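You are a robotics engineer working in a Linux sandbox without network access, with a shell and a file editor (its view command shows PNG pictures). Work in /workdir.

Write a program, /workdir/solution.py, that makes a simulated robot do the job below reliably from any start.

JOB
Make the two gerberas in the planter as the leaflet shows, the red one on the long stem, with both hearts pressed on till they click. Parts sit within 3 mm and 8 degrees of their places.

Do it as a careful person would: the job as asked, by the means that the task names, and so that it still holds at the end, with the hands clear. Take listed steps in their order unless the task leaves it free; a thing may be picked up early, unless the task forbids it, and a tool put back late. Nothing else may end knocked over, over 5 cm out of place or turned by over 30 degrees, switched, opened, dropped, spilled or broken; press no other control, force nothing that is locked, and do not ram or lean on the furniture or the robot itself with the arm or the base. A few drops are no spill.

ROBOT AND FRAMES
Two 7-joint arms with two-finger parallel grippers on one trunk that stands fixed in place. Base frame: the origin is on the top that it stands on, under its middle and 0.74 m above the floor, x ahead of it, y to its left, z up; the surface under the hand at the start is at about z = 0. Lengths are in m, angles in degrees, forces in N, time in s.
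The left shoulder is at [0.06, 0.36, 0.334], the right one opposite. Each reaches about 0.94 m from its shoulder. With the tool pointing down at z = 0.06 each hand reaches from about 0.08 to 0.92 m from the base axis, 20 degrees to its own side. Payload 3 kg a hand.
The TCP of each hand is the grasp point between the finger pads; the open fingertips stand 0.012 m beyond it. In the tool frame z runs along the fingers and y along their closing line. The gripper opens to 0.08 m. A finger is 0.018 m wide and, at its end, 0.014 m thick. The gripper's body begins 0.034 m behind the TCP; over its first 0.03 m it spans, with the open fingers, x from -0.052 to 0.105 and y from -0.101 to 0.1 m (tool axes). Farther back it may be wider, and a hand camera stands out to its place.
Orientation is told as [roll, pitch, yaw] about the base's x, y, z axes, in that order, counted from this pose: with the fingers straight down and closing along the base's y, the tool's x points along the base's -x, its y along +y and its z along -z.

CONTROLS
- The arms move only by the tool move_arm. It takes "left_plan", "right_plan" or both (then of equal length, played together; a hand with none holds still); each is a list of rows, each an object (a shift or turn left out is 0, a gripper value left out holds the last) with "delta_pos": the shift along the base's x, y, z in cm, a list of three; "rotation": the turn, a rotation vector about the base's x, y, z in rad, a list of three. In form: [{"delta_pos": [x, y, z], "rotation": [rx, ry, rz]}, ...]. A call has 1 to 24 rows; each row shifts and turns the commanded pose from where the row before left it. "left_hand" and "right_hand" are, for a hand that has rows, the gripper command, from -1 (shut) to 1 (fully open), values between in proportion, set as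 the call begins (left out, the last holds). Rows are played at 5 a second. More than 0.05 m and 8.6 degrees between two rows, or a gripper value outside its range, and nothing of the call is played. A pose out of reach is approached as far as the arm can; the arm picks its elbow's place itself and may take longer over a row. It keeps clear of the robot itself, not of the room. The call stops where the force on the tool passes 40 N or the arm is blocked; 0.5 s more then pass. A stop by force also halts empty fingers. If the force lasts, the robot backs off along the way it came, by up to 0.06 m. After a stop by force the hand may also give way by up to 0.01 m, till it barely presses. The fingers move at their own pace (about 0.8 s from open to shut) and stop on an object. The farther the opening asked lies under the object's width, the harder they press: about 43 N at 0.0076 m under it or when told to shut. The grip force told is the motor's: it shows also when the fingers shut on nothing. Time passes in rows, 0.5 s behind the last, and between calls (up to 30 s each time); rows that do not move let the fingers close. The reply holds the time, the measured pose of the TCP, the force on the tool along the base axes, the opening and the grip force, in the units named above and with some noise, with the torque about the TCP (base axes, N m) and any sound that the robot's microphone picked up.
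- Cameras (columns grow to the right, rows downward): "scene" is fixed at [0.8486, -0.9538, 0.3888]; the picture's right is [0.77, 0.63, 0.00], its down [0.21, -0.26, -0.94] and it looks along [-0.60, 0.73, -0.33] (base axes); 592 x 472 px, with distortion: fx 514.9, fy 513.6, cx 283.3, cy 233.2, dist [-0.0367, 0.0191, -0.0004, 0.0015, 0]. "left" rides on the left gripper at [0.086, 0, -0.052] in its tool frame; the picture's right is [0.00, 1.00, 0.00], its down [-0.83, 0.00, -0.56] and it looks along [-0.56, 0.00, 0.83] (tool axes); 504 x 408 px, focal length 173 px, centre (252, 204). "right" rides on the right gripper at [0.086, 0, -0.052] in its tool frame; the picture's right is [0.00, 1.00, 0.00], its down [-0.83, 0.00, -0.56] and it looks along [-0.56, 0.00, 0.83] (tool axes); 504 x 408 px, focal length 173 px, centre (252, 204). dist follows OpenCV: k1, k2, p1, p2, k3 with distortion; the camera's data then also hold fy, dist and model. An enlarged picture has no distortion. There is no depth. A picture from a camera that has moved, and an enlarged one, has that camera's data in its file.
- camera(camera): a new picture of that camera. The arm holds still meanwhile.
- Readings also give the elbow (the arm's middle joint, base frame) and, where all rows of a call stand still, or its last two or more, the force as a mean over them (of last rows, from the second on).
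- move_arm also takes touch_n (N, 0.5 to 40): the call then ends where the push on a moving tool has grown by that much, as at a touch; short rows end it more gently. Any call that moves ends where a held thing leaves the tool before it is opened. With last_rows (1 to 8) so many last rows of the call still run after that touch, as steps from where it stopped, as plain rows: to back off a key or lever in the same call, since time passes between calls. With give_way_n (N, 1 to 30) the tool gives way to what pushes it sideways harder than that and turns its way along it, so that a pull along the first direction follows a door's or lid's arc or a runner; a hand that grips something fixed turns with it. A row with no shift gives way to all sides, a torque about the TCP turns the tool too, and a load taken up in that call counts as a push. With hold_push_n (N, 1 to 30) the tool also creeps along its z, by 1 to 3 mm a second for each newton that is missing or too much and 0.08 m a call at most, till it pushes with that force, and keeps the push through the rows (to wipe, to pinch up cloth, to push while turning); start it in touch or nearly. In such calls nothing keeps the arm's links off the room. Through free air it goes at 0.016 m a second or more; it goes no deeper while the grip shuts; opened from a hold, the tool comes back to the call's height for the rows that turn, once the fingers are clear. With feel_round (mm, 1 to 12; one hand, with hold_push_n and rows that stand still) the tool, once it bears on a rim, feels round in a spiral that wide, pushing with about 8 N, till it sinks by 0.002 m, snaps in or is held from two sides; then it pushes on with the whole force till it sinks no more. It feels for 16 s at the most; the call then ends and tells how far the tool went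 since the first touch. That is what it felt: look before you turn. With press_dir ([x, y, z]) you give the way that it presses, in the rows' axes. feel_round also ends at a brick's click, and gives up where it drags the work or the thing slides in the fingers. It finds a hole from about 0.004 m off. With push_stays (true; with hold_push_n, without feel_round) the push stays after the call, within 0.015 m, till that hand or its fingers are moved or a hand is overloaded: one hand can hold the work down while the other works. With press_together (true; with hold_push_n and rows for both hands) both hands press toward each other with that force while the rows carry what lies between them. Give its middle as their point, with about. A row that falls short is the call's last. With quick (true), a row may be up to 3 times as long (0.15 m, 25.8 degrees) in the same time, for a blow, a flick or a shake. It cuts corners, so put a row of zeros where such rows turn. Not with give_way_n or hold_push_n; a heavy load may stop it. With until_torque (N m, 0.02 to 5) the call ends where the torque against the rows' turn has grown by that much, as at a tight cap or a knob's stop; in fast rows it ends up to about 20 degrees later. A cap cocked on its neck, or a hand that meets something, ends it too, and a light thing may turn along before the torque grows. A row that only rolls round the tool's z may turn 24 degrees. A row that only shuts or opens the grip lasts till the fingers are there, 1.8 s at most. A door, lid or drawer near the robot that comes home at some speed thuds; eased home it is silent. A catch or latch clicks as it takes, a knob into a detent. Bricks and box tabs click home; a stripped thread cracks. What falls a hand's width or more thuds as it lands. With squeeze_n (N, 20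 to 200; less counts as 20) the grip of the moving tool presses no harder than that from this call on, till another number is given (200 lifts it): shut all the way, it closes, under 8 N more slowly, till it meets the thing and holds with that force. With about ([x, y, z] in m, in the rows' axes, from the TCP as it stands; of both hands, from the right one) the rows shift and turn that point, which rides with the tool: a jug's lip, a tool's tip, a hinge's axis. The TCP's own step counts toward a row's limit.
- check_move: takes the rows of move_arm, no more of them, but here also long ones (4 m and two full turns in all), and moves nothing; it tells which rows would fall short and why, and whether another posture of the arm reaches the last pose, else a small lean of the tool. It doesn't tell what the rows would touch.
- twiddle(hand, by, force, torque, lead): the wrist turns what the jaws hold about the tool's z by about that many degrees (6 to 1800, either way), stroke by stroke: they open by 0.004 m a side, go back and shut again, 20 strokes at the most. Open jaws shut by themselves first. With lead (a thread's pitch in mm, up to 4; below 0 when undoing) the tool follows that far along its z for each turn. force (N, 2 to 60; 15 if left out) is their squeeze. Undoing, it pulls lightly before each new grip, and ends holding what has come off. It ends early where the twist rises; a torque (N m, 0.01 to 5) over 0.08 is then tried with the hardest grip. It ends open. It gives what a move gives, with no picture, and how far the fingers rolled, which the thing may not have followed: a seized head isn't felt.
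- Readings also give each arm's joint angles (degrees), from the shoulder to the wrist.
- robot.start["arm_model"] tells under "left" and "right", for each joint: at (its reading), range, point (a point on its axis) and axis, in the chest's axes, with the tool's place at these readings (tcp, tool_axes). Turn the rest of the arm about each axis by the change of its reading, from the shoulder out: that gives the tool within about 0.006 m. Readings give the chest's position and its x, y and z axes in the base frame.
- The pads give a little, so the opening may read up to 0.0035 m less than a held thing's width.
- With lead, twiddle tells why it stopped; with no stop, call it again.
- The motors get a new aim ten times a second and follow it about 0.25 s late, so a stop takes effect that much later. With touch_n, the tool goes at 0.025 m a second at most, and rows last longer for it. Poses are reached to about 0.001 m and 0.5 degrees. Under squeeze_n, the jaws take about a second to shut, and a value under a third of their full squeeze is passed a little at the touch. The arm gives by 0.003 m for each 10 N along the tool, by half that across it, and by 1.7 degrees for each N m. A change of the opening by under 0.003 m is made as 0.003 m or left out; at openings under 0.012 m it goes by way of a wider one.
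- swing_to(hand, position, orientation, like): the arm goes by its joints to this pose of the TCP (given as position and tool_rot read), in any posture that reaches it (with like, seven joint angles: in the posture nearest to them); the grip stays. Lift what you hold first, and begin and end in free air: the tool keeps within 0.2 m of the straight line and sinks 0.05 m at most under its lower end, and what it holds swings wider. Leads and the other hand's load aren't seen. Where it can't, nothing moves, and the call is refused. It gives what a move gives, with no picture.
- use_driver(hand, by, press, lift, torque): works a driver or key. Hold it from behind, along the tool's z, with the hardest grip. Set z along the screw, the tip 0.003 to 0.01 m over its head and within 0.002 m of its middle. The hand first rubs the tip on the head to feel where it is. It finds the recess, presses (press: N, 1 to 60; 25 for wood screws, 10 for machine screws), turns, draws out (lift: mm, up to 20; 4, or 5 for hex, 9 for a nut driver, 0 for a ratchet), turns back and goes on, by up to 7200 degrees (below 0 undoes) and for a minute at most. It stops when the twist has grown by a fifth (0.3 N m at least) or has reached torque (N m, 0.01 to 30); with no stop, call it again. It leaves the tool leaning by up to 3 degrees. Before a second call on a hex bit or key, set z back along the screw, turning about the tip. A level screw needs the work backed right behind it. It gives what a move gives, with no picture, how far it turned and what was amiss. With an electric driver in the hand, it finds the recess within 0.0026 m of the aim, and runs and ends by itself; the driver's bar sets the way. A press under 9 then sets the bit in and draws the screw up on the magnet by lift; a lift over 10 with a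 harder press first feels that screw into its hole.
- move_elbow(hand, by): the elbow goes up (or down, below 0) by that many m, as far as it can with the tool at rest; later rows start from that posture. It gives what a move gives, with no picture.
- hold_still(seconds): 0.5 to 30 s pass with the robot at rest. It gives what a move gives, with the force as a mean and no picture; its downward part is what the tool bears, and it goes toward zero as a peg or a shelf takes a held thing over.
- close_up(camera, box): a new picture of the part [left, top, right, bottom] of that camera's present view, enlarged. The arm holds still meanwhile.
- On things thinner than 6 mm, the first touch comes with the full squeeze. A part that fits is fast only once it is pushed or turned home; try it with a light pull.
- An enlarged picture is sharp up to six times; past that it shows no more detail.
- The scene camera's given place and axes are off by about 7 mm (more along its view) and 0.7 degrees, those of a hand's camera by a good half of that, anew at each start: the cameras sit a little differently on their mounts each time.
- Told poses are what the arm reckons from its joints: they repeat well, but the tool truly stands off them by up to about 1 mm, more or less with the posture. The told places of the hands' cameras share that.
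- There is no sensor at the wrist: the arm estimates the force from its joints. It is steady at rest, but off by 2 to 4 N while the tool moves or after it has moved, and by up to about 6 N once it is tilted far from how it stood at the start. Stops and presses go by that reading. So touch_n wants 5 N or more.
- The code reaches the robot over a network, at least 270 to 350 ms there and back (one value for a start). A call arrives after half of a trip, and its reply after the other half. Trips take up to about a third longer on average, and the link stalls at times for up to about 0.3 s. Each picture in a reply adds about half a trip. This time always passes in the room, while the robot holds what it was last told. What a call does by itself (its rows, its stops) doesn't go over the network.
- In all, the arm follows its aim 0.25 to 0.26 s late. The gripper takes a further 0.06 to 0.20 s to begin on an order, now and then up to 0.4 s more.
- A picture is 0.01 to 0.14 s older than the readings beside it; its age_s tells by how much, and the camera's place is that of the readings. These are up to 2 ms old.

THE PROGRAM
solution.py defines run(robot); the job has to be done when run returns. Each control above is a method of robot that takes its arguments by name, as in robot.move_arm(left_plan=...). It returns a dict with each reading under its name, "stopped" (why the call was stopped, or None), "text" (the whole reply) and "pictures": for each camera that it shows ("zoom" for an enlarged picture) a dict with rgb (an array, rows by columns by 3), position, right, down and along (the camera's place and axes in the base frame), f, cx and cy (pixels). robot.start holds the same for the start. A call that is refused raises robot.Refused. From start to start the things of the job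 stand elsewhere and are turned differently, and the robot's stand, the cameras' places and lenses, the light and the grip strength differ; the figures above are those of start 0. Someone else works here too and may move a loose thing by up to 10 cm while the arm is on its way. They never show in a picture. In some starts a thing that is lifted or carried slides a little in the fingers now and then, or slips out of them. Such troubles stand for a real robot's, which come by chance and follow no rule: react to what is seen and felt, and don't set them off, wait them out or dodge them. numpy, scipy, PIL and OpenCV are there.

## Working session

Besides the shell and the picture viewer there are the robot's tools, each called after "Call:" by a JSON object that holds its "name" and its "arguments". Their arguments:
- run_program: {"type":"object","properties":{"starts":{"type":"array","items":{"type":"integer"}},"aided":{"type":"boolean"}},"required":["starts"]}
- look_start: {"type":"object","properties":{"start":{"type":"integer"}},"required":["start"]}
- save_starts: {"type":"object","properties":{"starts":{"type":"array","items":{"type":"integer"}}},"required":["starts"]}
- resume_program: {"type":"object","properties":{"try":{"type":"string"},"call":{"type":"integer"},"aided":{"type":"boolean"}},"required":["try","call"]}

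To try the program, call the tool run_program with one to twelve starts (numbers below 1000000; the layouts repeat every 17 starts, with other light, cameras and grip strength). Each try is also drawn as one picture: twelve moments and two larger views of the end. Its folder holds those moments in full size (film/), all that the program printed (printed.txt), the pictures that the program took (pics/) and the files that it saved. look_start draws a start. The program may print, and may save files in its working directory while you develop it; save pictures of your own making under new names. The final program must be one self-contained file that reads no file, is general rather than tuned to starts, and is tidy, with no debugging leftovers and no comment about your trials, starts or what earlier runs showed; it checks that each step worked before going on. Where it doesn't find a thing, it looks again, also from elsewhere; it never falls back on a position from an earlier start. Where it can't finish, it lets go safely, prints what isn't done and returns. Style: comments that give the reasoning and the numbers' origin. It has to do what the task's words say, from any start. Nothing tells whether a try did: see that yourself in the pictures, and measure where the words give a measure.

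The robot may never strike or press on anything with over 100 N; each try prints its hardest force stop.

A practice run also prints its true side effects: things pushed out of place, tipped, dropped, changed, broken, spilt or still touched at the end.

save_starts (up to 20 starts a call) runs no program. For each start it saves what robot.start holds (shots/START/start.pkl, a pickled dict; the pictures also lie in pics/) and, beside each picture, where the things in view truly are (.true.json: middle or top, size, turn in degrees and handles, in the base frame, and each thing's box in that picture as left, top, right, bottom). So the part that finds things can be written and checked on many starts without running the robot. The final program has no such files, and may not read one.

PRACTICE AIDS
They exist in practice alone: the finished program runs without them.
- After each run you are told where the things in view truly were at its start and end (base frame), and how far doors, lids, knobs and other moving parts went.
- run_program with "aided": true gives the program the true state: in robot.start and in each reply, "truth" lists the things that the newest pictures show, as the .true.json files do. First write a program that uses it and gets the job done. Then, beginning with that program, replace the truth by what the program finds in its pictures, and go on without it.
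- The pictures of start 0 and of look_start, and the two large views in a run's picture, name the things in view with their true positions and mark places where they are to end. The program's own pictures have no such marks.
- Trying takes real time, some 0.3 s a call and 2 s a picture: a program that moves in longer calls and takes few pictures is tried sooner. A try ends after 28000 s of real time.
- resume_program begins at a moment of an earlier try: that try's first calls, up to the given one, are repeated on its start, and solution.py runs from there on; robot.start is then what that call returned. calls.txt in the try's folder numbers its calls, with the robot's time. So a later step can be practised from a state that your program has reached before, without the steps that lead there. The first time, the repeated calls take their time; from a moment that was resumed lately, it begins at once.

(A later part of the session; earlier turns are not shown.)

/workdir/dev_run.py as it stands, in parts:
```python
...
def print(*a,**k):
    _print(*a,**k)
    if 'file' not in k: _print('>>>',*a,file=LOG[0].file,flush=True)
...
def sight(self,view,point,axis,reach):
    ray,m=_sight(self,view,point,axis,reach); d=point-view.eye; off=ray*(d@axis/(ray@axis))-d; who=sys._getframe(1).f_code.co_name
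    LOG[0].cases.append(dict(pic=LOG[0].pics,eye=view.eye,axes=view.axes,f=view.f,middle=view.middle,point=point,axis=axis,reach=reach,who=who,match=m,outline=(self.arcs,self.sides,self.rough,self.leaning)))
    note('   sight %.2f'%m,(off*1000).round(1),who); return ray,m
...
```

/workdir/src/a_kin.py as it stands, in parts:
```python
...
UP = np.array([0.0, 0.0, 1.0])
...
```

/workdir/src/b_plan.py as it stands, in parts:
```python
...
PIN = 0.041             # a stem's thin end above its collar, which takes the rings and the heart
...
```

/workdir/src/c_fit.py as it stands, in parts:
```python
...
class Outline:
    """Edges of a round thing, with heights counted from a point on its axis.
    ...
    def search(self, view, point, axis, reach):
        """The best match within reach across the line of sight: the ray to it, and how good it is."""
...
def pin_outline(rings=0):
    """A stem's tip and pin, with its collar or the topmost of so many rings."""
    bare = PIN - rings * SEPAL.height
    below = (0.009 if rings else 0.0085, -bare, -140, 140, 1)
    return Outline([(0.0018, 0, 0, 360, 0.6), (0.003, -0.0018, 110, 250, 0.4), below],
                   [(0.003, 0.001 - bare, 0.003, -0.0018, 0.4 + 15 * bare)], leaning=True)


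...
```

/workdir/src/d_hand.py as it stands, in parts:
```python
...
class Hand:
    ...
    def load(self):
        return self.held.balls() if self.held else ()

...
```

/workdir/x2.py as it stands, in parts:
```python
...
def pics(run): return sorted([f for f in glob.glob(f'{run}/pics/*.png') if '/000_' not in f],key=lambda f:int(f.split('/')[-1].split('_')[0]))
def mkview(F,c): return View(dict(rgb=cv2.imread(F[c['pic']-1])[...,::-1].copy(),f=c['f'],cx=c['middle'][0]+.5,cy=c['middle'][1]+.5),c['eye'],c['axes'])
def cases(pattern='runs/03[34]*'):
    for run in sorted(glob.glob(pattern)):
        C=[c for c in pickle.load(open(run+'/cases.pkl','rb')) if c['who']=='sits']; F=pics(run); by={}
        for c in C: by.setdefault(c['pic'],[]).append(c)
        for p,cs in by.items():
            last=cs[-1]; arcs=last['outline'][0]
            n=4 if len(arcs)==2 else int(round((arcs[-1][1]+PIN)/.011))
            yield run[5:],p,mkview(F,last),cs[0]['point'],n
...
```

```bash
cd /workdir && cat src/c_fit.py src/d_hand.py
```

```text
# ---------------------------------------------------------------- measuring by outlines

class View:
    """A picture with its camera: the eye's place, and right, down and along as columns."""

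    def __init__(self, picture, eye, axes):
        self.rgb = np.asarray(picture["rgb"])
        self.eye, self.axes = eye, axes
        # The camera's data count from the picture's corner; here a pixel's middle is a whole number.
        self.f, self.middle = picture["f"], np.array([picture["cx"], picture["cy"]], float) - 0.5
        self.size = np.array(self.rgb.shape[1::-1])
        self.edge_maps = {}

    def pixels(self, points):
        local = (points - self.eye) @ self.axes
        return local[..., :2] / np.maximum(local[..., 2:], 1e-3) * self.f + self.middle

    def rays(self, pixels):
        flat = (np.asarray(pixels, float) - self.middle) / self.f
        return unit(np.concatenate([flat, np.ones_like(flat[..., :1])], -1) @ self.axes.T)

    def at_height(self, pixels, z):
        rays = self.rays(pixels)
        return self.eye + rays * ((z - self.eye[2]) / np.minimum(rays[..., 2:], -1e-3))

    def scale(self, point):
        """Pixels to the metre at a point, or amid several."""
        return self.f / max(np.mean((point - self.eye) @ self.axes[:, 2]), 0.02)

    def edges(self, blur):
        """Edge direction as cosine and sine of twice its angle, weighted by how the edge stands out
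        from its surroundings. Light, shade and which side is the brighter then don't matter."""
        blur = round(max(blur, 1.0) * 2) / 2
        if blur not in self.edge_maps:
            image = cv2.GaussianBlur(np.log(self.rgb.astype(np.float32) + 20), (0, 0), blur)
            dx, dy = (cv2.Sobel(image, cv2.CV_32F, i, 1 - i) * (blur / 8) for i in (1, 0))
            xx, yy, xy = (dx * dx).sum(2), (dy * dy).sum(2), (dx * dy).sum(2)
            # Steps of under about 3 % are grain.
            usual = 0.5 * (xx + yy) + cv2.GaussianBlur(xx + yy, (0, 0), 2.5 * blur) + 0.012 ** 2
            self.edge_maps[blur] = np.dstack([xx - yy, 2 * xy]) / usual[..., None]
        return self.edge_maps[blur]


def looked_up(image, pixels):
    return map_coordinates(image, np.moveaxis(pixels, -1, 0)[::-1], order=1)


class Outline:
    """Edges of a round thing, with heights counted from a point on its axis.

    arcs: (radius, height, from, to, weight), in degrees from the side that faces the camera;
    sides: (radius, height, radius, height, weight), the two flanks between two circles;
    rough: how far the true edges stray from these; leaning: whether the thing may stand askew."""

    def __init__(self, arcs, sides=(), rough=0.00015, leaning=False):
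        self.arcs, self.sides, self.rough, self.leaning = list(arcs), list(sides), rough, leaning

    def drawn(self, view, point, axis):
        """Pixels along the edges, and their weighted normals in the form that View.edges has. Poses may be arrays."""
        toward = view.eye - point
        toward = toward - axis * dot(toward, axis)[..., None]
        frame = np.stack([unit(toward), np.cross(axis, unit(toward)), axis + 0 * toward], -2)
        points, tangents, weights = [], [], []
        for radius, height, first, last, weight in self.arcs:
            a = np.radians(np.arange(first + 5, last, 10))
            points.append(np.c_[radius * np.cos(a), radius * np.sin(a), height + 0 * a])
            tangents.append(np.c_[-np.sin(a), np.cos(a), 0 * a])
            weights.append(np.full(len(a), weight / len(a)))
        for r0, h0, r1, h1, weight in self.sides:
            # Flanks show only where the camera stands to the side of the thing.
            cos = min(max(r0, r1) / max(np.linalg.norm(toward, axis=-1).mean(), 1e-6), 1.0)
            for sin in (-np.sqrt(1 - cos * cos), np.sqrt(1 - cos * cos)):
                a, b = np.array([r0 * cos, r0 * sin, h0]), np.array([r1 * cos, r1 * sin, h1])
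                points.append(np.linspace(a, b, 10))
                tangents.append(np.tile(unit(b - a), (10, 1)))
                weights.append(np.full(10, weight / 20 * (cos < 0.7)))
        points, weights = point[..., None, :] + np.concatenate(points) @ frame, np.concatenate(weights)
        pixels = view.pixels(points)
        tx, ty = np.moveaxis(unit(view.pixels(points + 1e-4 * np.concatenate(tangents) @ frame) - pixels), -1, 0)
        return pixels, np.stack([ty * ty - tx * tx, -2 * tx * ty], -1) * (weights / weights.sum())[:, None]

    def match(self, view, point, axis, slack=0.0):
        """How well the picture bears the outline out there: about 0 for not at all, 1 for wholly."""
        pixels, normals = self.drawn(view, point, axis)
        edges = view.edges(max(self.rough, slack) * view.scale(point))
        return sum(dot(looked_up(edges[..., k], pixels), normals[..., k]) for k in (0, 1))

    def search(self, view, point, axis, reach):
        """The best match within reach across the line of sight: the ray to it, and how good it is."""
        pixels, normals = self.drawn(view, point, axis)
        scale = view.scale(point)
        n = int(min(reach * scale, 200)) + 2
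        edges = np.pad(view.edges(max(self.rough, 0.0003) * scale), ((n, n), (n, n), (0, 0)))
        score = np.zeros((2 * n + 1, 2 * n + 1), np.float32)
        for (u, v), normal in zip(np.round(pixels).astype(int), normals.astype(np.float32)):
            if 0 <= u < view.size[0] and 0 <= v < view.size[1]:
                score += edges[v:v + 2 * n + 1, u:u + 2 * n + 1] @ normal
        v, u = np.unravel_index(np.argmax(score), score.shape)
        return view.rays(view.pixels(point) + [u - n, v - n]), float(score[v, u])

    def polish(self, views, point, axis, shifts, leans=()):
        """The best match in all views near a pose, free along the given shifts and about the given
        axes of lean. Their lengths are the first steps, in m and rad."""
        shifts, leans = np.reshape(shifts, (-1, 3)), np.reshape(leans, (-1, 3))

        def pose(x):
            return point + x[:len(shifts)] @ shifts, unit(axis + np.cross(x[len(shifts):] @ leans, axis))

        def misfit(x):
            lean = x[len(shifts):]
            return 0.001 * lean @ lean - np.mean([self.match(view, *pose(x)) for view in views])

        n = len(shifts) + len(leans)
        best = minimize(misfit, np.zeros(n), method="Nelder-Mead",
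                        options=dict(initial_simplex=np.vstack([np.zeros(n), np.eye(n)]), xatol=0.03, fatol=1e-3))
        return (*pose(best.x), -best.fun)

    def sight(self, view, point, axis, reach):
        """The ray to the thing's reference point, to a fraction of a pixel, and the match."""
        ray, _ = self.search(view, point, axis, reach)
        point = view.eye + ray * ((point - view.eye) @ axis / (ray @ axis))
        point, _, match = self.polish([view], point, axis, 0.0002 * across(axis), 0.005 * across(axis) if self.leaning else ())
        return unit(point - view.eye), match


def meeting_point(eyes, rays, height, doubt):
    """The point nearest to some rays (each good to 0.2 mm), at a height known within the doubt."""
    rows = [np.eye(3) - np.outer(ray, ray) for ray in rays]
    a = np.vstack(rows + [UP * 0.0002 / doubt])
    b = np.concatenate([row @ eye for row, eye in zip(rows, eyes)] + [[height * 0.0002 / doubt]])
    point = np.linalg.lstsq(a, b, rcond=None)[0]
    return point, max(np.linalg.norm(row @ (point - eye)) for row, eye in zip(rows, eyes))


# Outlines, with radii and heights as fitted to enlarged pictures. Hub: 19 mm wide, a 6.4 mm hole and
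# 0.5 mm chamfers. Heart: a fluted drum under a prickly dome. Socket: a brass funnel.
HUB_OUTLINE = Outline([(0.0095, -0.0005, -110, 110, 0.7), (0.009, 0, 0, 360, 0.7), (0.0032, -0.0005, 0, 360, 1),
                       (0.0037, 0, 110, 250, 0.2), (0.0095, -0.009, -70, 70, 0.2)])
HEART_OUTLINE = Outline([(0.014, -0.014, -90, 90, 1), (0.0133, -0.003, 100, 260, 0.6)],
                        [(0.014, -0.013, 0.014, -0.007, 0.3)], rough=0.0007)
SOCKET_OUTLINE = Outline([(0.0079, -0.0003, 0, 360, 1), (0.0058, 0, 0, 360, 0.5), (0.0043, -0.0018, 0, 360, 1)])


def pin_outline(rings=0):
    """A stem's tip and pin, with its collar or the topmost of so many rings."""
    bare = PIN - rings * SEPAL.height
    below = (0.009 if rings else 0.0085, -bare, -140, 140, 1)
    return Outline([(0.0018, 0, 0, 360, 0.6), (0.003, -0.0018, 110, 250, 0.4), below],
                   [(0.003, 0.001 - bare, 0.003, -0.0018, 0.4 + 15 * bare)], leaning=True)


def stem_outline(kind):
    """A whole stem from its tip, with the shaft and the chamfered foot."""
    pin, foot = pin_outline(), -kind.height
    return Outline(pin.arcs + [(0.004, foot + 0.0017, -90, 90, 0.7), (0.0032, foot, -60, 60, 0.3)],
                   pin.sides + [(0.004, foot + 0.002, 0.004, foot + 0.03, 1), (0.004, foot + 0.03, 0.004, -0.06, 0.7)])


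def outline_of(kind):
    return pin_outline() if kind in STEMS else HEART_OUTLINE if kind is HEART else HUB_OUTLINE


# ---------------------------------------------------------------- one arm, hand and camera

CAMERA = np.array([0.086, 0, -0.052])                       # in the tool's axes, as drawn
CAMERA_AXES = np.array([[0, 1, 0], [-0.8267, 0, -0.5626], [-0.5626, 0, 0.8267]]).T


class Trouble(Exception):
    """A step did not work out; what was begun has to be taken up anew."""


class Refusal(Trouble):
    """The robot would not do as it was told, and nothing has moved."""


class Lost(Trouble):
    """A thing is not where it was last seen."""


class Slipped(Lost):
    """A part has dropped out of the fingers."""


class Impasse(Lost):
    """There is nothing to try, short of looking at it all anew."""


class Hand:
    """Commands to one arm. The readings are shared with the other hand."""

    def __init__(self, robot, name, readings):
        self.robot, self.name, self.readings = robot, name, readings
        self.arm = Arm(name, robot.start)
        self.lens = robot.start["pictures"][name]
        self.other = None
        self.mount = np.zeros(6)        # how the camera sits off its drawn place: shift and turn, in its axes
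        self.calibrated = False
        self.held = None                # the part in the fingers, in the tool's axes
        self.bias = 0                   # what to add to where its outline seems to be
        self.askew = False              # whether it has shown not to sit there as it should
        self.strain = np.zeros(3)       # how far the arm's aim lies beyond the tool, which bears on something
        self.sounds = ""
        self.bound_for = None           # the tool's place and axes at the end of the route that it follows
        self.shunned = []               # such ends at which the present step has gone wrong

    @property
    def tcp(self):
        return np.array(self.readings[self.name + "_position"])

    @property
    def axes(self):
        return Rotation.from_euler("xyz", self.readings[self.name + "_tool_rot"], degrees=True).as_matrix() @ TOOL_DOWN

    @property
    def q(self):
        return np.radians(self.readings[self.name + "_joint angles"]) * self.arm.sign

    @property
    def opening(self):
        return self.readings[self.name + "_width"]

    @property
    def force(self):
        return np.array(self.readings[self.name + "_wrist_force"])

    def load(self):
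        return self.held.balls() if self.held else ()

    def carried(self, part=None):
        """The held part, or another that is given in the tool's axes, in the base frame."""
        part = part or self.held
        return Part(part.kind, self.tcp + self.axes @ part.point, self.axes @ part.axis)

    def call(self, control, **arguments):
        try:
            reply = getattr(self.robot, control)(**arguments)
        except self.robot.Refused as refusal:
            raise Refusal(f"{control} was refused: {refusal}") from None
        self.readings.update((key, reply[key]) for key in reply.keys() & self.readings.keys())
        self.sounds += str(reply.get("heard", ""))
        if self.held and ("left the tool" in str(reply.get("stopped")) or self.opening < 0.4 * self.held.width):
            kind, self.held, self.strain = self.held.kind, None, np.zeros(3)
            raise Slipped(f"the {kind.name} has slipped out of the fingers")
        return reply

    def rows(self, shift, spin=np.zeros(3), step=0.03):
        n = int(np.clip(np.ceil(max(np.linalg.norm(shift) / step, np.linalg.norm(spin) / 0.1)), 1, 24))
        return {self.name + "_plan": [{"delta_pos": (100 * shift / n).tolist(), "rotation": (spin / n).tolist()}] * n}

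    def push(self, shift, force):
        """Move slowly against something, until the push has grown by the force. Tells whether the tool bears on it."""
        aim = self.tcp + self.strain + shift
        stopped = self.call("move_arm", touch_n=force, **self.rows(shift, step=0.002))["stopped"]
        self.strain = np.zeros(3) if stopped else aim - self.tcp
        return bool(stopped) or self.strain[2] < -0.0012

    def go(self, tcp, axes=None, wary=False):
        """Move straight through free air; a wary move ends at a touch."""
        for _ in range(2):
            spin = np.zeros(3) if axes is None else Rotation.from_matrix(axes @ self.axes.T).as_rotvec()
            rows, self.strain = self.rows(tcp - self.tcp - self.strain, spin), np.zeros(3)
            stopped = self.call("move_arm", **rows, **(dict(touch_n=10) if wary else {}))["stopped"]
            if stopped:
                break
            if np.linalg.norm(tcp - self.tcp) < 0.003:
                return
        raise Trouble(f"the {self.name} hand did not get there: {stopped or 'out of reach'}")

    def rise(self, height):
        self.go(self.tcp + height * UP)

    def settle(self, place, spot=np.zeros(3)):
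        """Bring a spot that rides with the tool within 0.7 mm of a place; the joints don't move by much less."""
        for _ in range(4):
            miss = place - self.tcp - self.axes @ spot
            if np.linalg.norm(miss) < 0.0007:
                return
            self.go(self.tcp + miss)

    def can_go(self, *places):
        """Whether the robot's own guard against meeting itself lets the hand go straight from place to place."""
        rows = [row for shift in np.diff([self.tcp, *places], axis=0) for row in self.rows(shift)[self.name + "_plan"]]
        return not any("fall short" in key for key in self.call("check_move", **{self.name + "_plan": rows[:24]}))

    def swing(self, way):
        """Move the joints straight from posture to posture, in legs short enough for swing_to's own limits.
        Tells whether it got to the end; it halts before, where the arm has chosen a posture over 11 degrees off."""
        self.strain, legs = np.zeros(3), [self.q]
        for goal in way:
            count = int((abs(goal - legs[-1]) / [0.8, 0.7, 0.9, 0.9, 1.2, 1.0, 2.2]).max()) + 1
            legs += list(np.linspace(legs[-1], goal, count + 1)[1:])
        for last, q in zip(legs, legs[1:]):
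            if abs(last - self.q).max() > 0.2:
                return False
            tcp, axes = self.arm.frames(q)[6]
            try:
                reply = self.call("swing_to", hand=self.name, position=tcp.tolist(), orientation=roll_pitch_yaw(axes),
                                  like=np.degrees(q * self.arm.sign).tolist())
            except Refusal:
                reply = self.trace(q)
            if reply["stopped"] or np.linalg.norm(tcp - self.tcp) > 0.01:
                raise Trouble(f"the {self.name} arm's swing was stopped: {reply['stopped']}")
        return True

    def trace(self, goal):
        """The same way in rows, which may pass nearer to the other arm than swing_to does."""
        tcp, axes = self.arm.frames(np.linspace(self.q, goal, 25))[6]
        spins = Rotation.from_matrix(axes[1:] @ np.swapaxes(axes[:-1], 1, 2)).as_rotvec()
        plan = {self.name + "_plan": [{"delta_pos": (100 * shift).tolist(), "rotation": spin.tolist()}
                                      for shift, spin in zip(np.diff(tcp, axis=0), spins)]}
        if any("fall short" in key for key in self.call("check_move", **plan)):
            raise Trouble(f"the {self.name} arm would meet the robot itself")
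        return self.call("move_arm", **plan)

    def grip(self, opening):
        self.call("move_arm", **{self.name + "_plan": [{}], self.name + "_hand": opening / 0.04 - 1})

    def holds(self, width):
        """The pads give, so the opening reads up to 3.5 mm under the width."""
        return -0.0036 < self.opening - width < 0.003

    def let_go(self, opening):
        self.held = None
        self.grip(opening)

    def clicked(self):
        return "snap" in self.sounds or "click" in self.sounds

    def shun(self):
        if self.bound_for:
            self.shunned.append(self.bound_for)
        self.bound_for = None

    def seated(self, eye, axes):
        """The camera's true place and axes, from those that it has as drawn."""
        return eye + axes @ self.mount[:3], axes @ Rotation.from_rotvec(self.mount[3:]).as_matrix()

    def seen_through(self, picture):
        """A picture that this camera has just taken."""
        axes = np.column_stack([picture["right"], picture["down"], picture["along"]])
        return View(picture, *self.seated(self.tcp + axes @ (CAMERA @ CAMERA_AXES), axes))

    def look(self):
        return self.seen_through(self.call("camera", camera=self.name)["pictures"][self.name])

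    def look_closely(self, places):
        """The whole picture at four times the size, with the detail filled in where these places are."""
        whole = self.look()
        width, height = whole.size
        rgb = cv2.resize(whole.rgb, None, fx=4, fy=4, interpolation=cv2.INTER_CUBIC)
        tiles, counts = np.unique(np.floor(whole.pixels(places) / whole.size * 4).astype(int), axis=0, return_counts=True)
        for (i, j), count in zip(tiles, counts):
            if 0 <= i < 4 and 0 <= j < 4 and count > 0.01 * len(places):
                box = (np.array([i, j, i + 1, j + 1]) * np.tile(whole.size, 2) / 4).tolist()
                tile = self.call("close_up", camera=self.name, box=box)["pictures"]["zoom"]["rgb"]
                area = rgb[j * height:(j + 1) * height, i * width:(i + 1) * width]
                # Each picture has its own exposure.
                gain = np.median(area, (0, 1)) / np.maximum(np.median(tile, (0, 1)), 1)
                area[:] = np.clip(cv2.resize(np.asarray(tile), (width, height)) * gain, 0, 255)
        cx, cy = 4 * (whole.middle + 0.5)
        return View(dict(rgb=rgb, f=4 * whole.f, cx=cx, cy=cy), whole.eye, whole.axes)

    def look_at(self, points, margin):
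        """An enlarged picture that holds these points with a margin round them."""
        right, down, along = (self.axes @ CAMERA_AXES).T
        whole = self.seen_through(dict(self.lens, right=right, down=down, along=along))
        points = np.reshape(points, (-1, 3))
        pixels, margin = whole.pixels(points), margin * max(map(whole.scale, points))
        # Six times is the most that shows more detail.
        half = whole.size * np.clip(((np.ptp(pixels, axis=0) / 2 + margin) / whole.size).max(), 1 / 12, 1 / 2)
        middle = np.clip((pixels.min(0) + pixels.max(0)) / 2, half, whole.size - half)
        box = np.r_[middle - half, middle + half].tolist()
        return self.seen_through(self.call("close_up", camera=self.name, box=box)["pictures"]["zoom"])

    def sighted(self, expected, flat):
        """A part between the fingers as the camera shows it, both in the tool's axes; or None.
        One view can't tell depth, so the part is taken to have moved only square to the direction flat."""
        part = self.carried(expected)
        view = (self.look_at([part.point, part.point - 0.06 * part.axis], 0.015) if part.kind in STEMS
                else self.look_at(part.point, part.kind.width + 0.003))
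        ray, match = outline_of(part.kind).sight(view, part.point, part.axis, 0.008)
        if match < 0.3:
            return None
        flat = self.axes @ flat
        point = view.eye + ray * ((part.point - view.eye) @ flat / (ray @ flat))
        return Part(part.kind, (point - self.tcp) @ self.axes, expected.axis)

    def remeasure(self):
        """Find how the held part sits now. Its weight may have drawn it down along its axis,
        and a stem that has met something may have swung about the closing line, which the pads hold least."""
        held, part = self.held, self.carried()
        if held.kind not in STEMS:
            seen = self.sighted(Part(held.kind, held.point - self.bias, held.axis), np.cross(CLOSING, held.axis))
            if seen is None:
                self.askew = True
                raise Trouble(f"the {held.kind.name} is not between the fingers as it should be")
            held.point += held.axis * ((seen.point + self.bias - held.point) @ held.axis)
            return
        outline, whole = stem_outline(held.kind), self.look_at([part.point, part.foot() - 0.03 * part.axis], 0.015)
        length = held.point @ held.axis
        pivot, lengths = held.point - length * held.axis, length + np.arange(-0.03, 0.005, 0.0005)[:, None]
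        options = []
        for swing in np.radians(np.arange(-16, 16.1, 0.5) if self.askew else [0]):
            axis = turn(1, swing) @ held.axis
            tips = self.tcp + (pivot + lengths * axis) @ self.axes.T
            scores = outline.match(whole, tips, self.axes @ axis) - 0.3 * abs(swing)
            options.append((scores.max(), Part(held.kind, tips[scores.argmax()], self.axes @ axis)))
        part = max(options, key=lambda option: option[0])[1]
        views = [self.look_at([part.point, part.point - 0.06 * part.axis], 0.015), self.look_at(part.foot(), 0.03)]
        # The camera can't tell a shift towards itself from a lean, so the stem is taken to stay between the pads.
        shifts = 0.0003 * np.array([part.axis, self.axes[:, 1]])
        point, axis, _ = outline.polish(views, part.point, part.axis, shifts, 0.003 * across(part.axis))
        self.held = Part(held.kind, (point - self.tcp) @ self.axes, axis @ self.axes)
```

```bash
cd /workdir && sed -n 560,580p src/f_job.py; cat x2.py; cat src/e_find_z.py; sed -n 1,130p src/b_plan.py
```

```text
        """Thread the held part and bring it to bear on its seat."""
        kind, foot = hand.held.kind, hand.held.foot()
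        # The chamfers catch it from 1.9 mm off; where it lands on the rim, a step to each side is tried.
        for along, beside in ((0, 0), (0.002, 0), (-0.002, 0), (0, 0.002), (0, -0.002)):
            hand.settle(mouth + 0.003 * UP + along * camera_side(hand.axes) + beside * hand.axes[:, 1], foot)
            # Heights are known to about 2 mm, and the arm gives by 2 mm under a few newtons.
            bears = hand.push(-(0.007 + depth) * UP, 7) or hand.push(-0.003 * UP, 7)
            short = hand.carried().foot()[2] - mouth[2] + depth
            if short < depth - 0.004:
                break
            hand.rise(0.005)
        # A heart bears 3 mm above its seat until it is pressed.
        if bears and short < (0.004 if kind is HEART else 0.003):
            return
        hand.rise(depth - short + 0.03)
        if not bears:
            raise Lost(f"there was nothing under the {kind.name}")
        hand.askew = True
        raise Trouble(f"the {kind.name} stopped {1000 * short:.0f} mm short of its seat")

    def press_home(self, hand, mouth):
from lib import *
import sys
def pics(run): return sorted([f for f in glob.glob(f'{run}/pics/*.png') if '/000_' not in f],key=lambda f:int(f.split('/')[-1].split('_')[0]))
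def mkview(F,c): return View(dict(rgb=cv2.imread(F[c['pic']-1])[...,::-1].copy(),f=c['f'],cx=c['middle'][0]+.5,cy=c['middle'][1]+.5),c['eye'],c['axes'])
def cases(pattern='runs/03[34]*'):
    for run in sorted(glob.glob(pattern)):
        C=[c for c in pickle.load(open(run+'/cases.pkl','rb')) if c['who']=='sits']; F=pics(run); by={}
        for c in C: by.setdefault(c['pic'],[]).append(c)
        for p,cs in by.items():
            last=cs[-1]; arcs=last['outline'][0]
            n=4 if len(arcs)==2 else int(round((arcs[-1][1]+PIN)/.011))
            yield run[5:],p,mkview(F,last),cs[0]['point'],n
if __name__=='__main__':
  R=[]
  for run,p,v,tip,n in cases():
    if n==4:
        R.append((run,p,n,HEART_OUTLINE.sight(v,tip+.006*UP,UP,.005)[1],0)); continue
    def top(k):
        if k==4: return HEART_OUTLINE.sight(v,tip+.006*UP,UP,.005)[1]
        return Outline([(0.009,0,0,360,1)]).sight(v,tip+(k*.011-PIN)*UP,UP,.003)[1]
    R.append((run,p,n,top(n) if n else 1,top(n+1)))
  for n in range(5):
    r=[x for x in R if x[2]==n]; print(n,len(r),'pos low',[(round(x[3],2),x[0][-3:],x[1]) for x in sorted(r,key=lambda x:x[3])[:4]],'neg high',[(round(x[4],2),x[0][-3:],x[1]) for x in sorted(r,key=lambda x:-x[4])[:4]])


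# ---------------------------------------------------------------- parts that lie anyhow

# A part as it looks from one of its ends (way: 1 from the top, -1 from the foot), with heights counted from that end.
# edges: what shows there; inner and outer: just within and without its silhouette; skin: points of its patterned surface.
Figure = namedtuple("Figure", "way edges inner outer skin")


def dish(inner, outer, height, sag=0.0):
    """Points spread over a ring, which sinks by the sag towards its rim."""
    k = np.arange(160)
    radius = np.sqrt(inner ** 2 + (outer ** 2 - inner ** 2) * k / 160)
    return np.c_[radius * np.cos(2.4 * k), radius * np.sin(2.4 * k), height - sag * (radius / outer) ** 2]


def figures(kind):
    if kind in STEMS:
        def rod(more):
            flanks = [(0.003, 0, 0.003, -PIN, 1), (0.0085, -PIN, 0.004, -0.056, 1), (0.004, -0.06, 0.004, -kind.height, 2)]
            return Outline([(0.001, end, 0, 360, 0.4) for end in (1.5 * more, -kind.height - 1.5 * more)],
                           [(r0 + more, h0, r1 + more, h1, weight) for r0, h0, r1, h1, weight in flanks])

        edges = Outline([], stem_outline(kind).sides + [(0.0085, -PIN - 0.002, 0.004, -0.056, 0.5)])
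        return [Figure(1, edges, rod(-0.002), rod(0.002), None)]
    if kind is HEART:
        def drum(more, upper, lower):
            radius = 0.014 + more
            return Outline([(radius, upper, 90, 270, 1), (radius, lower, -90, 90, 1)], [(radius, upper, radius, lower, 0.4)])

        foot = Outline([(0.0138, 0, 90, 270, 0.6), (0.014, -0.01, -90, 90, 0.4), (0.003, -0.001, 0, 360, 1)], rough=0.0005)
        return [Figure(1, HEART_OUTLINE, drum(-0.003, -0.004, -0.012), drum(0.003, -0.002, -0.014), dish(0, 0.012, 0, 0.003)),
                Figure(-1, foot, drum(-0.003, -0.002, -0.01), drum(0.003, 0, -0.012), dish(0, 0.007, 0))]
    foot = Outline([(0.0094, 0, 0, 360, 1), (0.0032, -0.0012, 0, 360, 1), (0.0044, 0, 0, 360, 0.3)])
    return [Figure(way, edges, Outline([(radius, height, 0, 360, 1) for radius in (kind.radius - 0.007, kind.radius / 2)]),
                   Outline([(kind.radius + 0.002, height, 0, 360, 1)]), dish(0.012, kind.radius - 0.003, height))
            for way, edges, height in ((1, HUB_OUTLINE, -0.0085), (-1, foot, -0.002))]


class Search:
    """The search for one part in close views from several sides."""

    def __init__(self, views, kind, room):
        self.views, self.kind, self.room = views, kind, room
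        self.colours = [Chart(view, room).strange(kind.colour, room) for view in views]
        self.greys = [np.log(view.rgb.mean(2, dtype=np.float32) + 20) for view in views]

    def score(self, figure, middle, axis, slack):
        """How well the views bear out poses that are right within the slack. Colour and edges give up to 1 each,
        and the views' agreement on the pattern up to 0.5: the part itself gets 1.25 or more, other things 1.1 at most."""
        kind, inner, outer, shape, patterns = self.kind, 0, 0, 0, []
        end = middle + axis * kind.height / 2
        for view, colour, grey in zip(self.views, self.colours, self.greys):
            def blurred(image, blur):
                return cv2.GaussianBlur(image, (0, 0), blur * view.scale(middle))

            def coloured(outline):
                pixels, normals = outline.drawn(view, end, axis)
                return dot(looked_up(colour, pixels), np.linalg.norm(normals, axis=-1))

            colour = blurred(colour, max(slack, 0.0007))
            inner, outer = inner + coloured(figure.inner), outer + coloured(figure.outer)
            shape += figure.edges.match(view, end, axis, slack / 2)
            if kind not in STEMS:
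                first = unit(np.cross(axis, heading(1)))
                skin = view.pixels(end[:, None] + figure.skin @ np.stack([first, np.cross(axis, first), axis], -2))
                pattern = blurred(grey, max(slack / 2, 0.0005)) - blurred(grey, max(2 * slack, 0.002))
                patterns.append(unit(np.tanh(10 * looked_up(pattern, skin))))
        shape += 0.5 * sum(dot(a, b) for a, b in zip(patterns, patterns[1:] + patterns[:1]))
        # Any printed or round thing has a pattern and edges, so they count only where the colour is right.
        score = inner - outer + shape * np.minimum(2 * inner / len(self.views), 1)
        # It can't reach into the table, nor be in the place of another part.
        sunk = np.maximum(self.half_height(axis) - middle[:, 2] - 0.004, 0)
        taken = np.any([np.linalg.norm(middle - part.middle(), axis=1) < (0.016 if part.kind is HEART else 0.007)
                        for part in self.room.parts], axis=0)
        return score / len(self.views) - 40 * sunk - taken

    def half_height(self, axis):
        return self.kind.height / 2 * abs(axis[..., 2]) + 0.9 * self.kind.radius * apart(axis, 0)

    def evolve(self, figure, place, reach):
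        """Breed poses from a scatter round a place, looking ever more sharply. Half of them begin lying flat."""
        rng, kind = np.random.default_rng(0), self.kind
        count = 30000 if kind in STEMS else 5000        # a thin thing is the more easily missed
        middle, propped = level(place + rng.uniform(-reach, reach, (count, 3))), rng.integers(2, size=count)
        lean = np.pi / 2 + propped * rng.normal(0, 0.3, count) if kind in STEMS else propped * rng.uniform(0, np.pi / 2, count)
        axis = (turn(2, rng.uniform(0, 2 * np.pi, count)) @ turn(1, lean))[..., 2]
        ground = place[2] if place[2] > PLANTER[2] + 0.03 else self.room.ground(middle)
        middle[:, 2] = ground + self.half_height(axis) + propped * rng.uniform(-0.005, 0.01, count)
        for slack in np.geomspace(0.004, 0.00015, 16):
            scores = self.score(figure, middle, axis, slack)
            best = np.argsort(-scores)[:40]
            steps = rng.normal(0, slack, (2, 12, 40, 3)) * np.linspace(0, 1.5, 12)[:, None, None]
            middle = np.vstack(middle[best] + steps[0])
            axis = unit(np.vstack(axis[best] + steps[1] / max(kind.radius, kind.height / 2)))
            if kind in STEMS:
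                axis[40:80] *= -1       # it is nearly alike from both ends
        return scores.max(), middle[0], axis[0] * figure.way

    def best(self, place, reach):
        """The score and the pose of what is most like the part within reach of a place."""
        score, middle, axis = max((self.evolve(figure, place, reach) for figure in figures(self.kind)), key=lambda found: found[0])
        half, ground = self.kind.height / 2, self.room.ground(middle)
        # The height tells more surely than the lean that it lies flat.
        if abs(axis[2]) > 0.96 and middle[2] < ground + half + 0.002:
            axis, middle[2] = UP * np.sign(axis[2]), middle[2] if ground else half
        return score, Part(self.kind, middle + half * axis, axis)


def hiding_places(charts, kind, room, near):
    """Where to look for a missing part, the likeliest first: where views from above show its colour
    unaccounted for; then on and round the planter, whose colours and flowers may hide it."""
    found = []
    for chart in charts:
        strange = cv2.morphologyEx((chart.strange(kind.colour, room) == 1).astype(np.uint8), cv2.MORPH_OPEN, np.ones((3, 3)))
        _, _, sizes, pixels = cv2.connectedComponentsWithStats(strange)
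        for size, pixel in zip(sizes[1:, cv2.CC_STAT_AREA], pixels[1:]):
            ray = np.linspace(chart.view.at_height(pixel, 0.2), chart.view.at_height(pixel, 0.01), 60)
            # A sixth of a heart has 1 square centimetre, a large ring 65.
            if 0.0001 < size / chart.view.scale(ray[-1]) ** 2 < 0.009 and work_area(room, ray[-1]):
                found.append(ray[np.argmax(np.append(room.distance(ray[:-1]) < 0.006, True))])
    # The part itself shows in most views.
    found = [place for place in found if apart(place, near) < FALL]
    places = []
    for place in sorted(found, key=lambda place: apart(place, near) / 0.2 - 3 * sum(apart(np.array(found), place) < 0.03) / len(charts)):
        if len(places) < 4 and all(apart(place, other) > 0.04 for other in places):
            places.append(place)
    middle, yaw = room.planter
    round_it = [middle + turn(2, yaw) @ [x, y, -0.03 * bool(y)] for y in (0, 0.07, -0.07) for x in (-0.08, 0, 0.08)]
    heads = [part.point for part in room.parts if part.kind is SEPAL and part.point[2] > 0.1]
    return places[:2] + sorted(places[2:] + round_it + heads + [level(near)], key=lambda place: apart(place, near))


# ---------------------------------------------------------------- the things

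# Sizes as the kit measures in enlarged pictures; width is what the fingers close on.
Kind = namedtuple("Kind", "name colour radius height width")
SHORT_STEM = Kind("short stem", "green", 0.0085, 0.131, 0.006)
LONG_STEM = Kind("long stem", "green", 0.0085, 0.166, 0.006)
SEPAL = Kind("sepal ring", "green", 0.0265, 0.011, 0.019)
LARGE_YELLOW = Kind("large yellow ring", "yellow", 0.0455, 0.011, 0.019)
LARGE_RED = Kind("large red ring", "red", 0.0455, 0.011, 0.019)
SMALL_YELLOW = Kind("small yellow ring", "yellow", 0.0325, 0.011, 0.019)
SMALL_RED = Kind("small red ring", "red", 0.0325, 0.011, 0.019)
HEART = Kind("heart", "brown", 0.0142, 0.014, 0.028)
STEMS = (SHORT_STEM, LONG_STEM)
COLOURS = ("yellow", "red")
# The leaflet's steps, each for the yellow and then the red flower: the hand then meets less in its way.
STEPS = (STEMS, (SEPAL, SEPAL), (LARGE_YELLOW, LARGE_RED), (SMALL_YELLOW, SMALL_RED), (HEART, HEART))
KINDS = tuple(dict.fromkeys(kind for step in STEPS for kind in step))

JAWS = 0.08

PLANTER = np.array([0.214, 0.074, 0.052])
BLOCK = np.array([0.17, 0.06, 0.03])
SOCKET_DEPTH = 0.032
PETALS = 0.004          # how thick a ring is beside its hub
PIN = 0.041             # a stem's thin end above its collar, which takes the rings and the heart
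LEAFLET_WIDTH, LEAFLET_HEIGHT, LEAFLET_DEPTH = 0.42, 0.265, 0.19
LEAFLET_LEAN = np.radians(30)
STORE_FRONT, STORE_HEIGHT = 0.09, 0.11      # the strip along the wall, behind the leaflet's line, where tape and pens are kept


class Part:
    """A part of the kit: the middle of its top, and the way that its top faces."""

    def __init__(self, kind, point, axis=UP, sure=True):
        self.kind, self.point, self.axis = kind, np.array(point, float), np.array(axis, float)
        self.width = kind.width     # between the fingers
        self.sure = sure            # false after a fall or a move, until it has been looked at from close by

    def foot(self):
        return self.point - self.axis * self.kind.height

    def middle(self):
        return self.point - self.axis * self.kind.height / 2

    def stands(self):
        """Whether it is as the kit lays it out: upright, with its foot at the table."""
        return self.axis[2] > 0.999 and self.foot()[2] < 0.001

    def distance(self, points):
        if self.kind in STEMS:
            return to_rod(points, self.foot(), self.point, 0.007)
        return np.minimum(to_drum(points, self.foot(), self.kind.width / 2, self.kind.height, self.axis),
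                          to_drum(points, self.foot(), self.kind.radius, PETALS, self.axis))

    def corners(self):
        rim = circle(12) @ tipped(self.axis).T * (self.kind.radius + 0.004)
        return np.vstack([self.point + rim, self.foot() + rim])

    def balls(self):
        if self.kind in STEMS:
            return [(*p, 0.009) for p in np.linspace(self.foot() + 0.008 * self.axis, self.point, 9)]
        rim = circle(10) @ tipped(self.axis).T
        return [(*p, 0.009) for p in self.foot() + 0.005 * self.axis + rim * (self.kind.radius - 0.008)]


def upright_pitch(held):
    """The tool's pitch at which a held part stands upright."""
    return np.arctan2(held.axis[0], -held.axis[2])


def as_gripped(kind, pitch, shift=0.0, lowest=None):
    """Where a standing part is to lie in the tool's axes, for a tool at this pitch.

    With a shift along the closing line, the hand keeps off something and one finger sweeps the part in."""
    axis = np.array([np.sin(pitch), 0, -np.cos(pitch)])
    if kind in STEMS:
        return Part(kind, 0.018 * axis, axis)       # the pads then lie wholly on the pin and leave the collar in view
    # The fingers' lowest corner stays just over the table or the petals. A leaning finger
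    # is shifted, so that its 18 mm wide end crosses the part's axis nearer to that corner.
    lowest = lowest or (0.0025 if kind is HEART else PETALS + 0.0008)
    inset = 0.009 - 0.0045 * min(abs(pitch) / 0.45, 1)
    crossing = np.array([np.sign(pitch) * (inset - 0.009), shift, 0.012])
    return Part(kind, crossing + axis * (kind.height - lowest - inset * abs(np.sin(pitch))), axis)


def by_the_hub(kind, lean):
    """The same for a fallen ring or heart, whose height is known only to 2 mm."""
    return as_gripped(kind, lean, lowest=0.0035 if kind is HEART else PETALS + 0.0022)


def upside_down(kind, lean):
    """The same for one that lies on its head, and is taken across its whole width."""
    upright = as_gripped(kind, lean, lowest=0.0022)
    held = Part(kind, upright.foot(), -upright.axis)
    held.width = min(2 * kind.radius, JAWS)
    if held.width == JAWS:
        # A large ring is wider than the jaws. It is wedged between their edges, with its middle 15 mm beyond these.
        held.point += (0.015 + 0.009 * np.cos(lean) ** 2) * np.cross(held.axis, CLOSING) * np.sign(lean or 1)
    return held


def by_the_shaft(kind, pitch):
    """The same for a stem that lies flat. The pitch is that at which it would stand upright."""
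    axis = np.array([np.sin(pitch), 0, -np.cos(pitch)])
    held = Part(kind, np.array([0, 0, 0.0075]) + kind.height / 2 * axis, axis)
    held.width = 0.008
    return held


def box_corners(box, size):
    corners = np.array([(x, y, z) for x in (-0.5, 0.5) for y in (-0.5, 0.5) for z in (-1, 0)])
    return box[0] + corners * size @ turn(2, box[1]).T


class Room:
    """What stands on the table, as far as it is known."""

    def __init__(self):
        self.leaflet = None     # middle of its lower edge, the way to the wall, half its width
        self.planter = None     # middle of its top, yaw
        self.block = None
        self.parts = []
        self.floor = 0.0        # the height to keep above

    def leaflet_corners(self):
        middle, back, half = self.leaflet
        slope = LEAFLET_HEIGHT * (UP + back * np.tan(LEAFLET_LEAN))
        return np.array([middle + up * slope + side * half * np.cross(UP, back) for up in (0.02, 1) for side in (-1, 1)])
```

```bash
cd /workdir && cat dev_log.py dev_run.py | head -120; cat lib.py; cat ed.py; cat build.py
```

```text
# ---- development only: a log of the calls
import pickle,time
class Logged:
    def __init__(self,robot):
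        self.robot=robot; self.start=robot.start; self.Refused=robot.Refused; self.n=0; self.pics=0; self.truth=robot.start.get('truth'); self.file=open('log.txt','w'); self.t0=time.time()
    def __getattr__(self,name):
        def call(**k):
            import sys
            who=[]; f=sys._getframe(2)
            while f and len(who)<3:
                if f.f_code.co_name not in('call','run','<lambda>','<module>','_run_code','_run_module_code','run_path','_run_module_as_main'): who.append(f.f_code.co_name)
                f=f.f_back
            try: r=getattr(self.robot,name)(**k)
            except self.Refused as e:
                print('REFUSED',name,e,k.get('hand'),np.round(k.get('position',0),3),np.round(k.get('like',0)),file=self.file,flush=True); raise
            self.n+=1
            if r.get('truth') is not None and r.get('pictures'): self.truth=r['truth']
            n=k.get('hand') or k.get('camera') or ('left' if 'left_plan' in k else 'right')
            line=f"{self.n} {time.time()-self.t0:.0f}s {name} {n} {'<'.join(who)}"
            if name in('camera','close_up'): self.pics+=1; line+=f' #{self.pics}'
            if n+'_position' in r:
                line+=f" t={r['clock']} {r[n+'_position']} {r[n+'_tool_rot']} F{r[n+'_wrist_force']} w={r[n+'_width']} q={np.round(r[n+'_joint angles']).astype(int).tolist()}".replace(', ',',')
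                if 'like' in k: line+=' dq=%.1f'%abs(np.array(k['like'])-r[n+'_joint angles']).max()
            extra={a:b for a,b in r.items() if a not in self.start and 'mean' not in a and a not in('truth','pictures','taken','every row is in reach') and 'allow a turn' not in a and 'times' not in a}
            print(line,r.get('stopped') or '',extra or '',file=self.file,flush=True)
            return r
        return call

import sys
def note(*a): print(*a,file=LOG[0].file,flush=True)
LOG=[]
_print=print
def print(*a,**k):
    _print(*a,**k)
    if 'file' not in k: _print('>>>',*a,file=LOG[0].file,flush=True)
_sight=Outline.sight
def sight(self,view,point,axis,reach):
    ray,m=_sight(self,view,point,axis,reach); d=point-view.eye; off=ray*(d@axis/(ray@axis))-d; who=sys._getframe(1).f_code.co_name
    LOG[0].cases.append(dict(pic=LOG[0].pics,eye=view.eye,axes=view.axes,f=view.f,middle=view.middle,point=point,axis=axis,reach=reach,who=who,match=m,outline=(self.arcs,self.sides,self.rough,self.leaning)))
    note('   sight %.2f'%m,(off*1000).round(1),who); return ray,m
Outline.sight=sight
def odd():
    for t in LOG[0].truth or []:
        if t['name'] in NAMES and t['tilt']>3: note('>>> odd',t['name'],t['centre'],'yaw',t['yaw'],'tilt',t['tilt'],t['foot_top_z'])
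_read=Bench.read
def read(self,views,before):
    r=_read(self,views,before); note('READ',r,[(p.kind.name[:9],*p.point[:2].round(3).tolist()) for p in self.loose()],np.round(self.room.planter[0],3) if self.room.planter else None); odd(); return r
Bench.read=read
_pick=Job.pick
def pick(self,part,g): note('PICK',part.kind.name,part.point.round(3),g.hand.name,'worth %.3f'%g.worth,'pitch %.2f'%upright_pitch(g.held),g.direct,'tilt %.0f'%np.degrees(np.arccos(part.axis[2]))); return _pick(self,part,g)
Job.pick=pick
_rem=Hand.remeasure
def remeasure(self):
    p,a=self.held.point.copy(),self.held.axis.copy(); _rem(self)
    note('SLIDE',((self.held.point-p)*1000).round(1),np.degrees(self.held.axis-a).round(1))
Hand.remeasure=remeasure
_lower=Job.lower
def lower(self,hand,mouth,depth):
    n=LOG[0].n; _lower(self,hand,mouth,depth); note('SHORT',hand.held.kind.name,round(1000*(hand.carried().foot()[2]-mouth[2]+depth),1),'calls',LOG[0].n-n,'off',(1000*(hand.carried().foot()-mouth)[:2]).round(1))
Job.lower=lower
_run=run
def run(robot):
    LOG.append(Logged(robot)); LOG[0].cases=[]
    try: _run(LOG[0])
    finally: pickle.dump(LOG[0].cases,open('cases.pkl','wb'))
_best=Search.best
def best(self,place,reach):
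    s,p=_best(self,place,reach); note('>>> SEARCH',self.kind.name,place.round(3),'score %.2f'%s,p.middle().round(3),'tilt %.0f'%np.degrees(np.arccos(p.axis[2])),'pics',LOG[0].pics); odd()
    r=self.room; pickle.dump(dict(kind=self.kind.name,aim=place,reach=reach,views=[dict(jpg=cv2.imencode('.png',v.rgb)[1],eye=v.eye,axes=v.axes,f=v.f,middle=v.middle) for v in self.views],
        state=dict(leaflet=r.leaflet,planter=r.planter,block=r.block,parts=[(p.kind.name,p.point,p.axis) for p in r.parts])),open('search%d.pkl'%LOG[0].n,'wb'))
    return s,p
Search.best=best
import glob,pickle
exec(''.join(open(f).read() for f in sorted(glob.glob('/workdir/src/*.py'))))
def sub(f,a,b,n=1):
    s=open(f).read(); assert s.count(a)>=1,(f,a); assert n==0 or s.count(a)==1,(f,a,'many'); open(f,'w').write(s.replace(a,b))
def between(f,a,b,new):
    s=open(f).read(); i=s.index(a); j=s.index(b,i) if b else len(s); open(f,'w').write(s[:i]+new+s[j:])
A='src/a_kin.py'; B='src/b_plan.py'; C='src/c_fit.py'; H='src/d_hand.py'; F='src/e_find.py'; J='src/f_job.py'
import sys,glob
extra=sys.argv[1:]
src=''.join(open(f).read() for f in sorted(glob.glob('/workdir/src/*.py')))
open('/workdir/solution.py','w').write(src+''.join(open(f).read() for f in extra))
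```

```bash
cd /workdir && cat > y1.py <<'E'
from x2 import *
def cases2(pattern='runs/03[34]*'):
    for run in sorted(glob.glob(pattern)):
        F=pics(run)
        for c in pickle.load(open(run+'/cases.pkl','rb')):
            arcs=c['outline'][0]
            if c['who']=='measure' and c['outline'][3] and c['point'][2]>0.14 and c['reach']>0.01 and abs(c['point'][2]-0.131)>.002 and abs(c['point'][2]-.166)>.002:
                yield run[5:],c['pic'],mkview(F,c),c['point'],int(round((arcs[-1][1]+PIN)/.011)),'m'
    for x in cases(pattern):
        if x[4]<4: yield (*x,'s')
def test(v,tip,n):
    # tip with the pin that is bare either way
    bare=PIN-n*.011
    o=Outline([(0.0018,0,0,360,0.6),(0.003,-0.0018,110,250,0.4)],[(0.003,0.001-bare,0.003,-0.0018,0.4+15*bare)])
    ray,m=pin_outline(n).sight(v,tip,UP,.005)
    p=v.eye+ray*((tip-v.eye)@UP/(ray@UP))
    ray2,m2=o.sight(v,tip,UP,.005)
    p2=v.eye+ray2*((tip-v.eye)@UP/(ray2@UP))
    hub=Outline([(0.009,0,0,360,1),(0.0032,-0.0005,-100,100,.5)])
    return m,m2,hub.search(v,p2-bare*UP,UP,.0005)[1],np.linalg.norm(p-p2)*1000,np.degrees(np.arccos(-ray[2]))
R=[]
for run,p,v,tip,n,src in cases2():
    if (run[-3:],p)==('123',69): n-=1
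    if n>=1: R.append((run[-3:],p,src,n,1,*test(v,tip,n)))
    if n<3: R.append((run[-3:],p,src,n+1,0,*test(v,tip,n+1)))
pickle.dump(R,open('y1.pkl','wb'))
for n in (1,2,3):
  for pos in (1,0):
    r=[x for x in R if x[3]==n and x[4]==pos]; r.sort(key=lambda x:x[7]*(1 if pos else -1))
    print(n,pos,len(r),[(x[0],x[1],x[2],round(x[7],2),round(x[8],1),round(x[9])) for x in r[:5]])
E
time python3 y1.py
```

```text
1 1 65 [('135', 70, 's', 0.35, np.float64(0.3), 28), ('133', 65, 's', 0.42, np.float64(0.1), 38), ('129', 128, 'm', 0.43, np.float64(0.0), 22), ('125', 97, 's', 0.45, np.float64(0.0), 38), ('131', 76, 's', 0.45, np.float64(0.0), 36)]
1 0 65 [('122', 62, 'm', 0.45, np.float64(0.1), 6), ('130', 68, 'm', 0.44, np.float64(0.1), 7), ('123', 90, 'm', 0.4, np.float64(0.0), 4), ('131', 73, 'm', 0.23, np.float64(0.0), 28), ('121', 61, 'm', 0.23, np.float64(0.0), 30)]
2 1 65 [('131', 92, 's', 0.47, np.float64(0.0), 34), ('134', 87, 's', 0.48, np.float64(0.1), 34), ('126', 92, 's', 0.48, np.float64(0.0), 34), ('129', 131, 's', 0.51, np.float64(0.1), 32), ('121', 91, 's', 0.53, np.float64(0.0), 35)]
2 0 65 [('130', 96, 'm', 0.72, np.float64(0.1), 3), ('125', 133, 'm', 0.59, np.float64(0.0), 8), ('124', 122, 'm', 0.48, np.float64(0.1), 7), ('134', 76, 'm', 0.37, np.float64(0.1), 8), ('122', 80, 'm', 0.26, np.float64(4.0), 21)]
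3 1 60 [('130', 133, 's', 0.53, np.float64(0.7), 32), ('132', 104, 's', 0.57, np.float64(0.1), 32), ('131', 121, 'm', 0.58, np.float64(0.1), 29), ('123', 128, 'm', 0.58, np.float64(0.6), 28), ('121', 106, 's', 0.59, np.float64(0.0), 30)]
3 0 65 [('131', 105, 'm', 0.99, np.float64(0.1), 3), ('130', 122, 'm', 0.91, np.float64(0.2), 4), ('122', 95, 'm', 0.89, np.float64(0.1), 3), ('130', 112, 'm', 0.88, np.float64(0.1), 4), ('126', 105, 'm', 0.36, np.float64(0.0), 15)]
real	0m29.067s
user	0m28.189s
sys	0m0.917s
```

```bash
cd /workdir && ls runs | tail -12; f=$(ls runs/034*130*/pics/*.json | sed -n 60p); cat $f; echo; grep -n -B14 -A3 "disagree" runs/03[34]*/log.txt | cut -c1-260
```

```text
033_start124
033_start125
034_start126
034_start127
034_start128
034_start129
034_start130
034_start131
034_start132
034_start133
034_start134
034_start135
{"position": [0.1279, -0.0496, 0.1101], "right": [0.9961, 0.0874, 0.0007], "down": [0.072, -0.8244, 0.5615], "along": [0.0496, -0.5592, -0.8276], "f": 720.5, "cx": 257.6, "cy": 434.3, "age_s": 0.111}
runs/034_start130/log.txt-399-   sight 0.84 [-0.5 -0.1  0. ] sighted
runs/034_start130/log.txt-400-306 641s move_arm right grip<close_on<pick t=486.2 [0.0581,0.121,0.0198] [0.0,29.0,24.9] F[2.2,3.7,1.6] w=0.0176 q=[37,43,43,128,-9,38,59]  
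runs/034_start130/log.txt-401-307 642s close_up right look_at<sighted<close_on #111  
runs/034_start130/log.txt-402-   sight 0.80 [-0.6 -0.1  0. ] sighted
runs/034_start130/log.txt-403-308 645s move_arm right go<pick<pick t=488.5 [0.102,0.1408,0.108] [0.0,29.0,24.9] F[2.2,2.9,4.0] w=0.0176 q=[29,34,50,124,-3,51,55]  
runs/034_start130/log.txt-404-309 649s swing_to right swing<follow<travel t=491.0 [0.3363,-0.1047,0.1678] [-16.1,23.1,6.0] F[1.2,2.8,2.2] w=0.0176 q=[21,3,22,140,-1,65,34] dq=2.3  
runs/034_start130/log.txt-405-310 653s swing_to right swing<follow<travel t=493.7 [0.3194,-0.314,0.2608] [-0.1,28.6,-5.0] F[1.7,3.5,2.3] w=0.0176 q=[17,-28,-10,155,2,80,13] dq=0.9  
runs/034_start130/log.txt-406-311 653s check_move right can_go<approach<thread  
runs/034_start130/log.txt-407-312 655s close_up right look_at<measure<thread #112  
runs/034_start130/log.txt-408-   sight 0.78 [-0.7 -1.8  0. ] measure
runs/034_start130/log.txt-409-313 656s check_move right can_go<measure<thread  
runs/034_start130/log.txt-410-314 661s move_arm right go<measure<thread t=498.4 [0.3223,-0.3123,0.1993] [-0.1,28.6,-5.0] F[1.6,0.6,3.0] w=0.0176 q=[17,-20,-11,159,3,69,11]  
runs/034_start130/log.txt-411-315 663s close_up right look_at<measure<thread #113  
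runs/034_start130/log.txt-412-   sight 0.80 [1.  1.5 0. ] measure
runs/034_start130/log.txt:413:>>> two views of the stem's tip disagree
runs/034_start130/log.txt-414-316 666s swing_to left swing<follow<take_stock t=500.4 [0.3325,0.1306,0.7669] [0.1,0.2,-40.0] F[0.8,-1.0,0.2] w=0.0306 q=[46,-8,-5,57,-1,132,1] dq=6.1  
runs/034_start130/log.txt-415-317 668s camera left look<look_closely<take_stock #114  
runs/034_start130/log.txt-416-318 669s close_up left look_closely<take_stock<fit #115  
```

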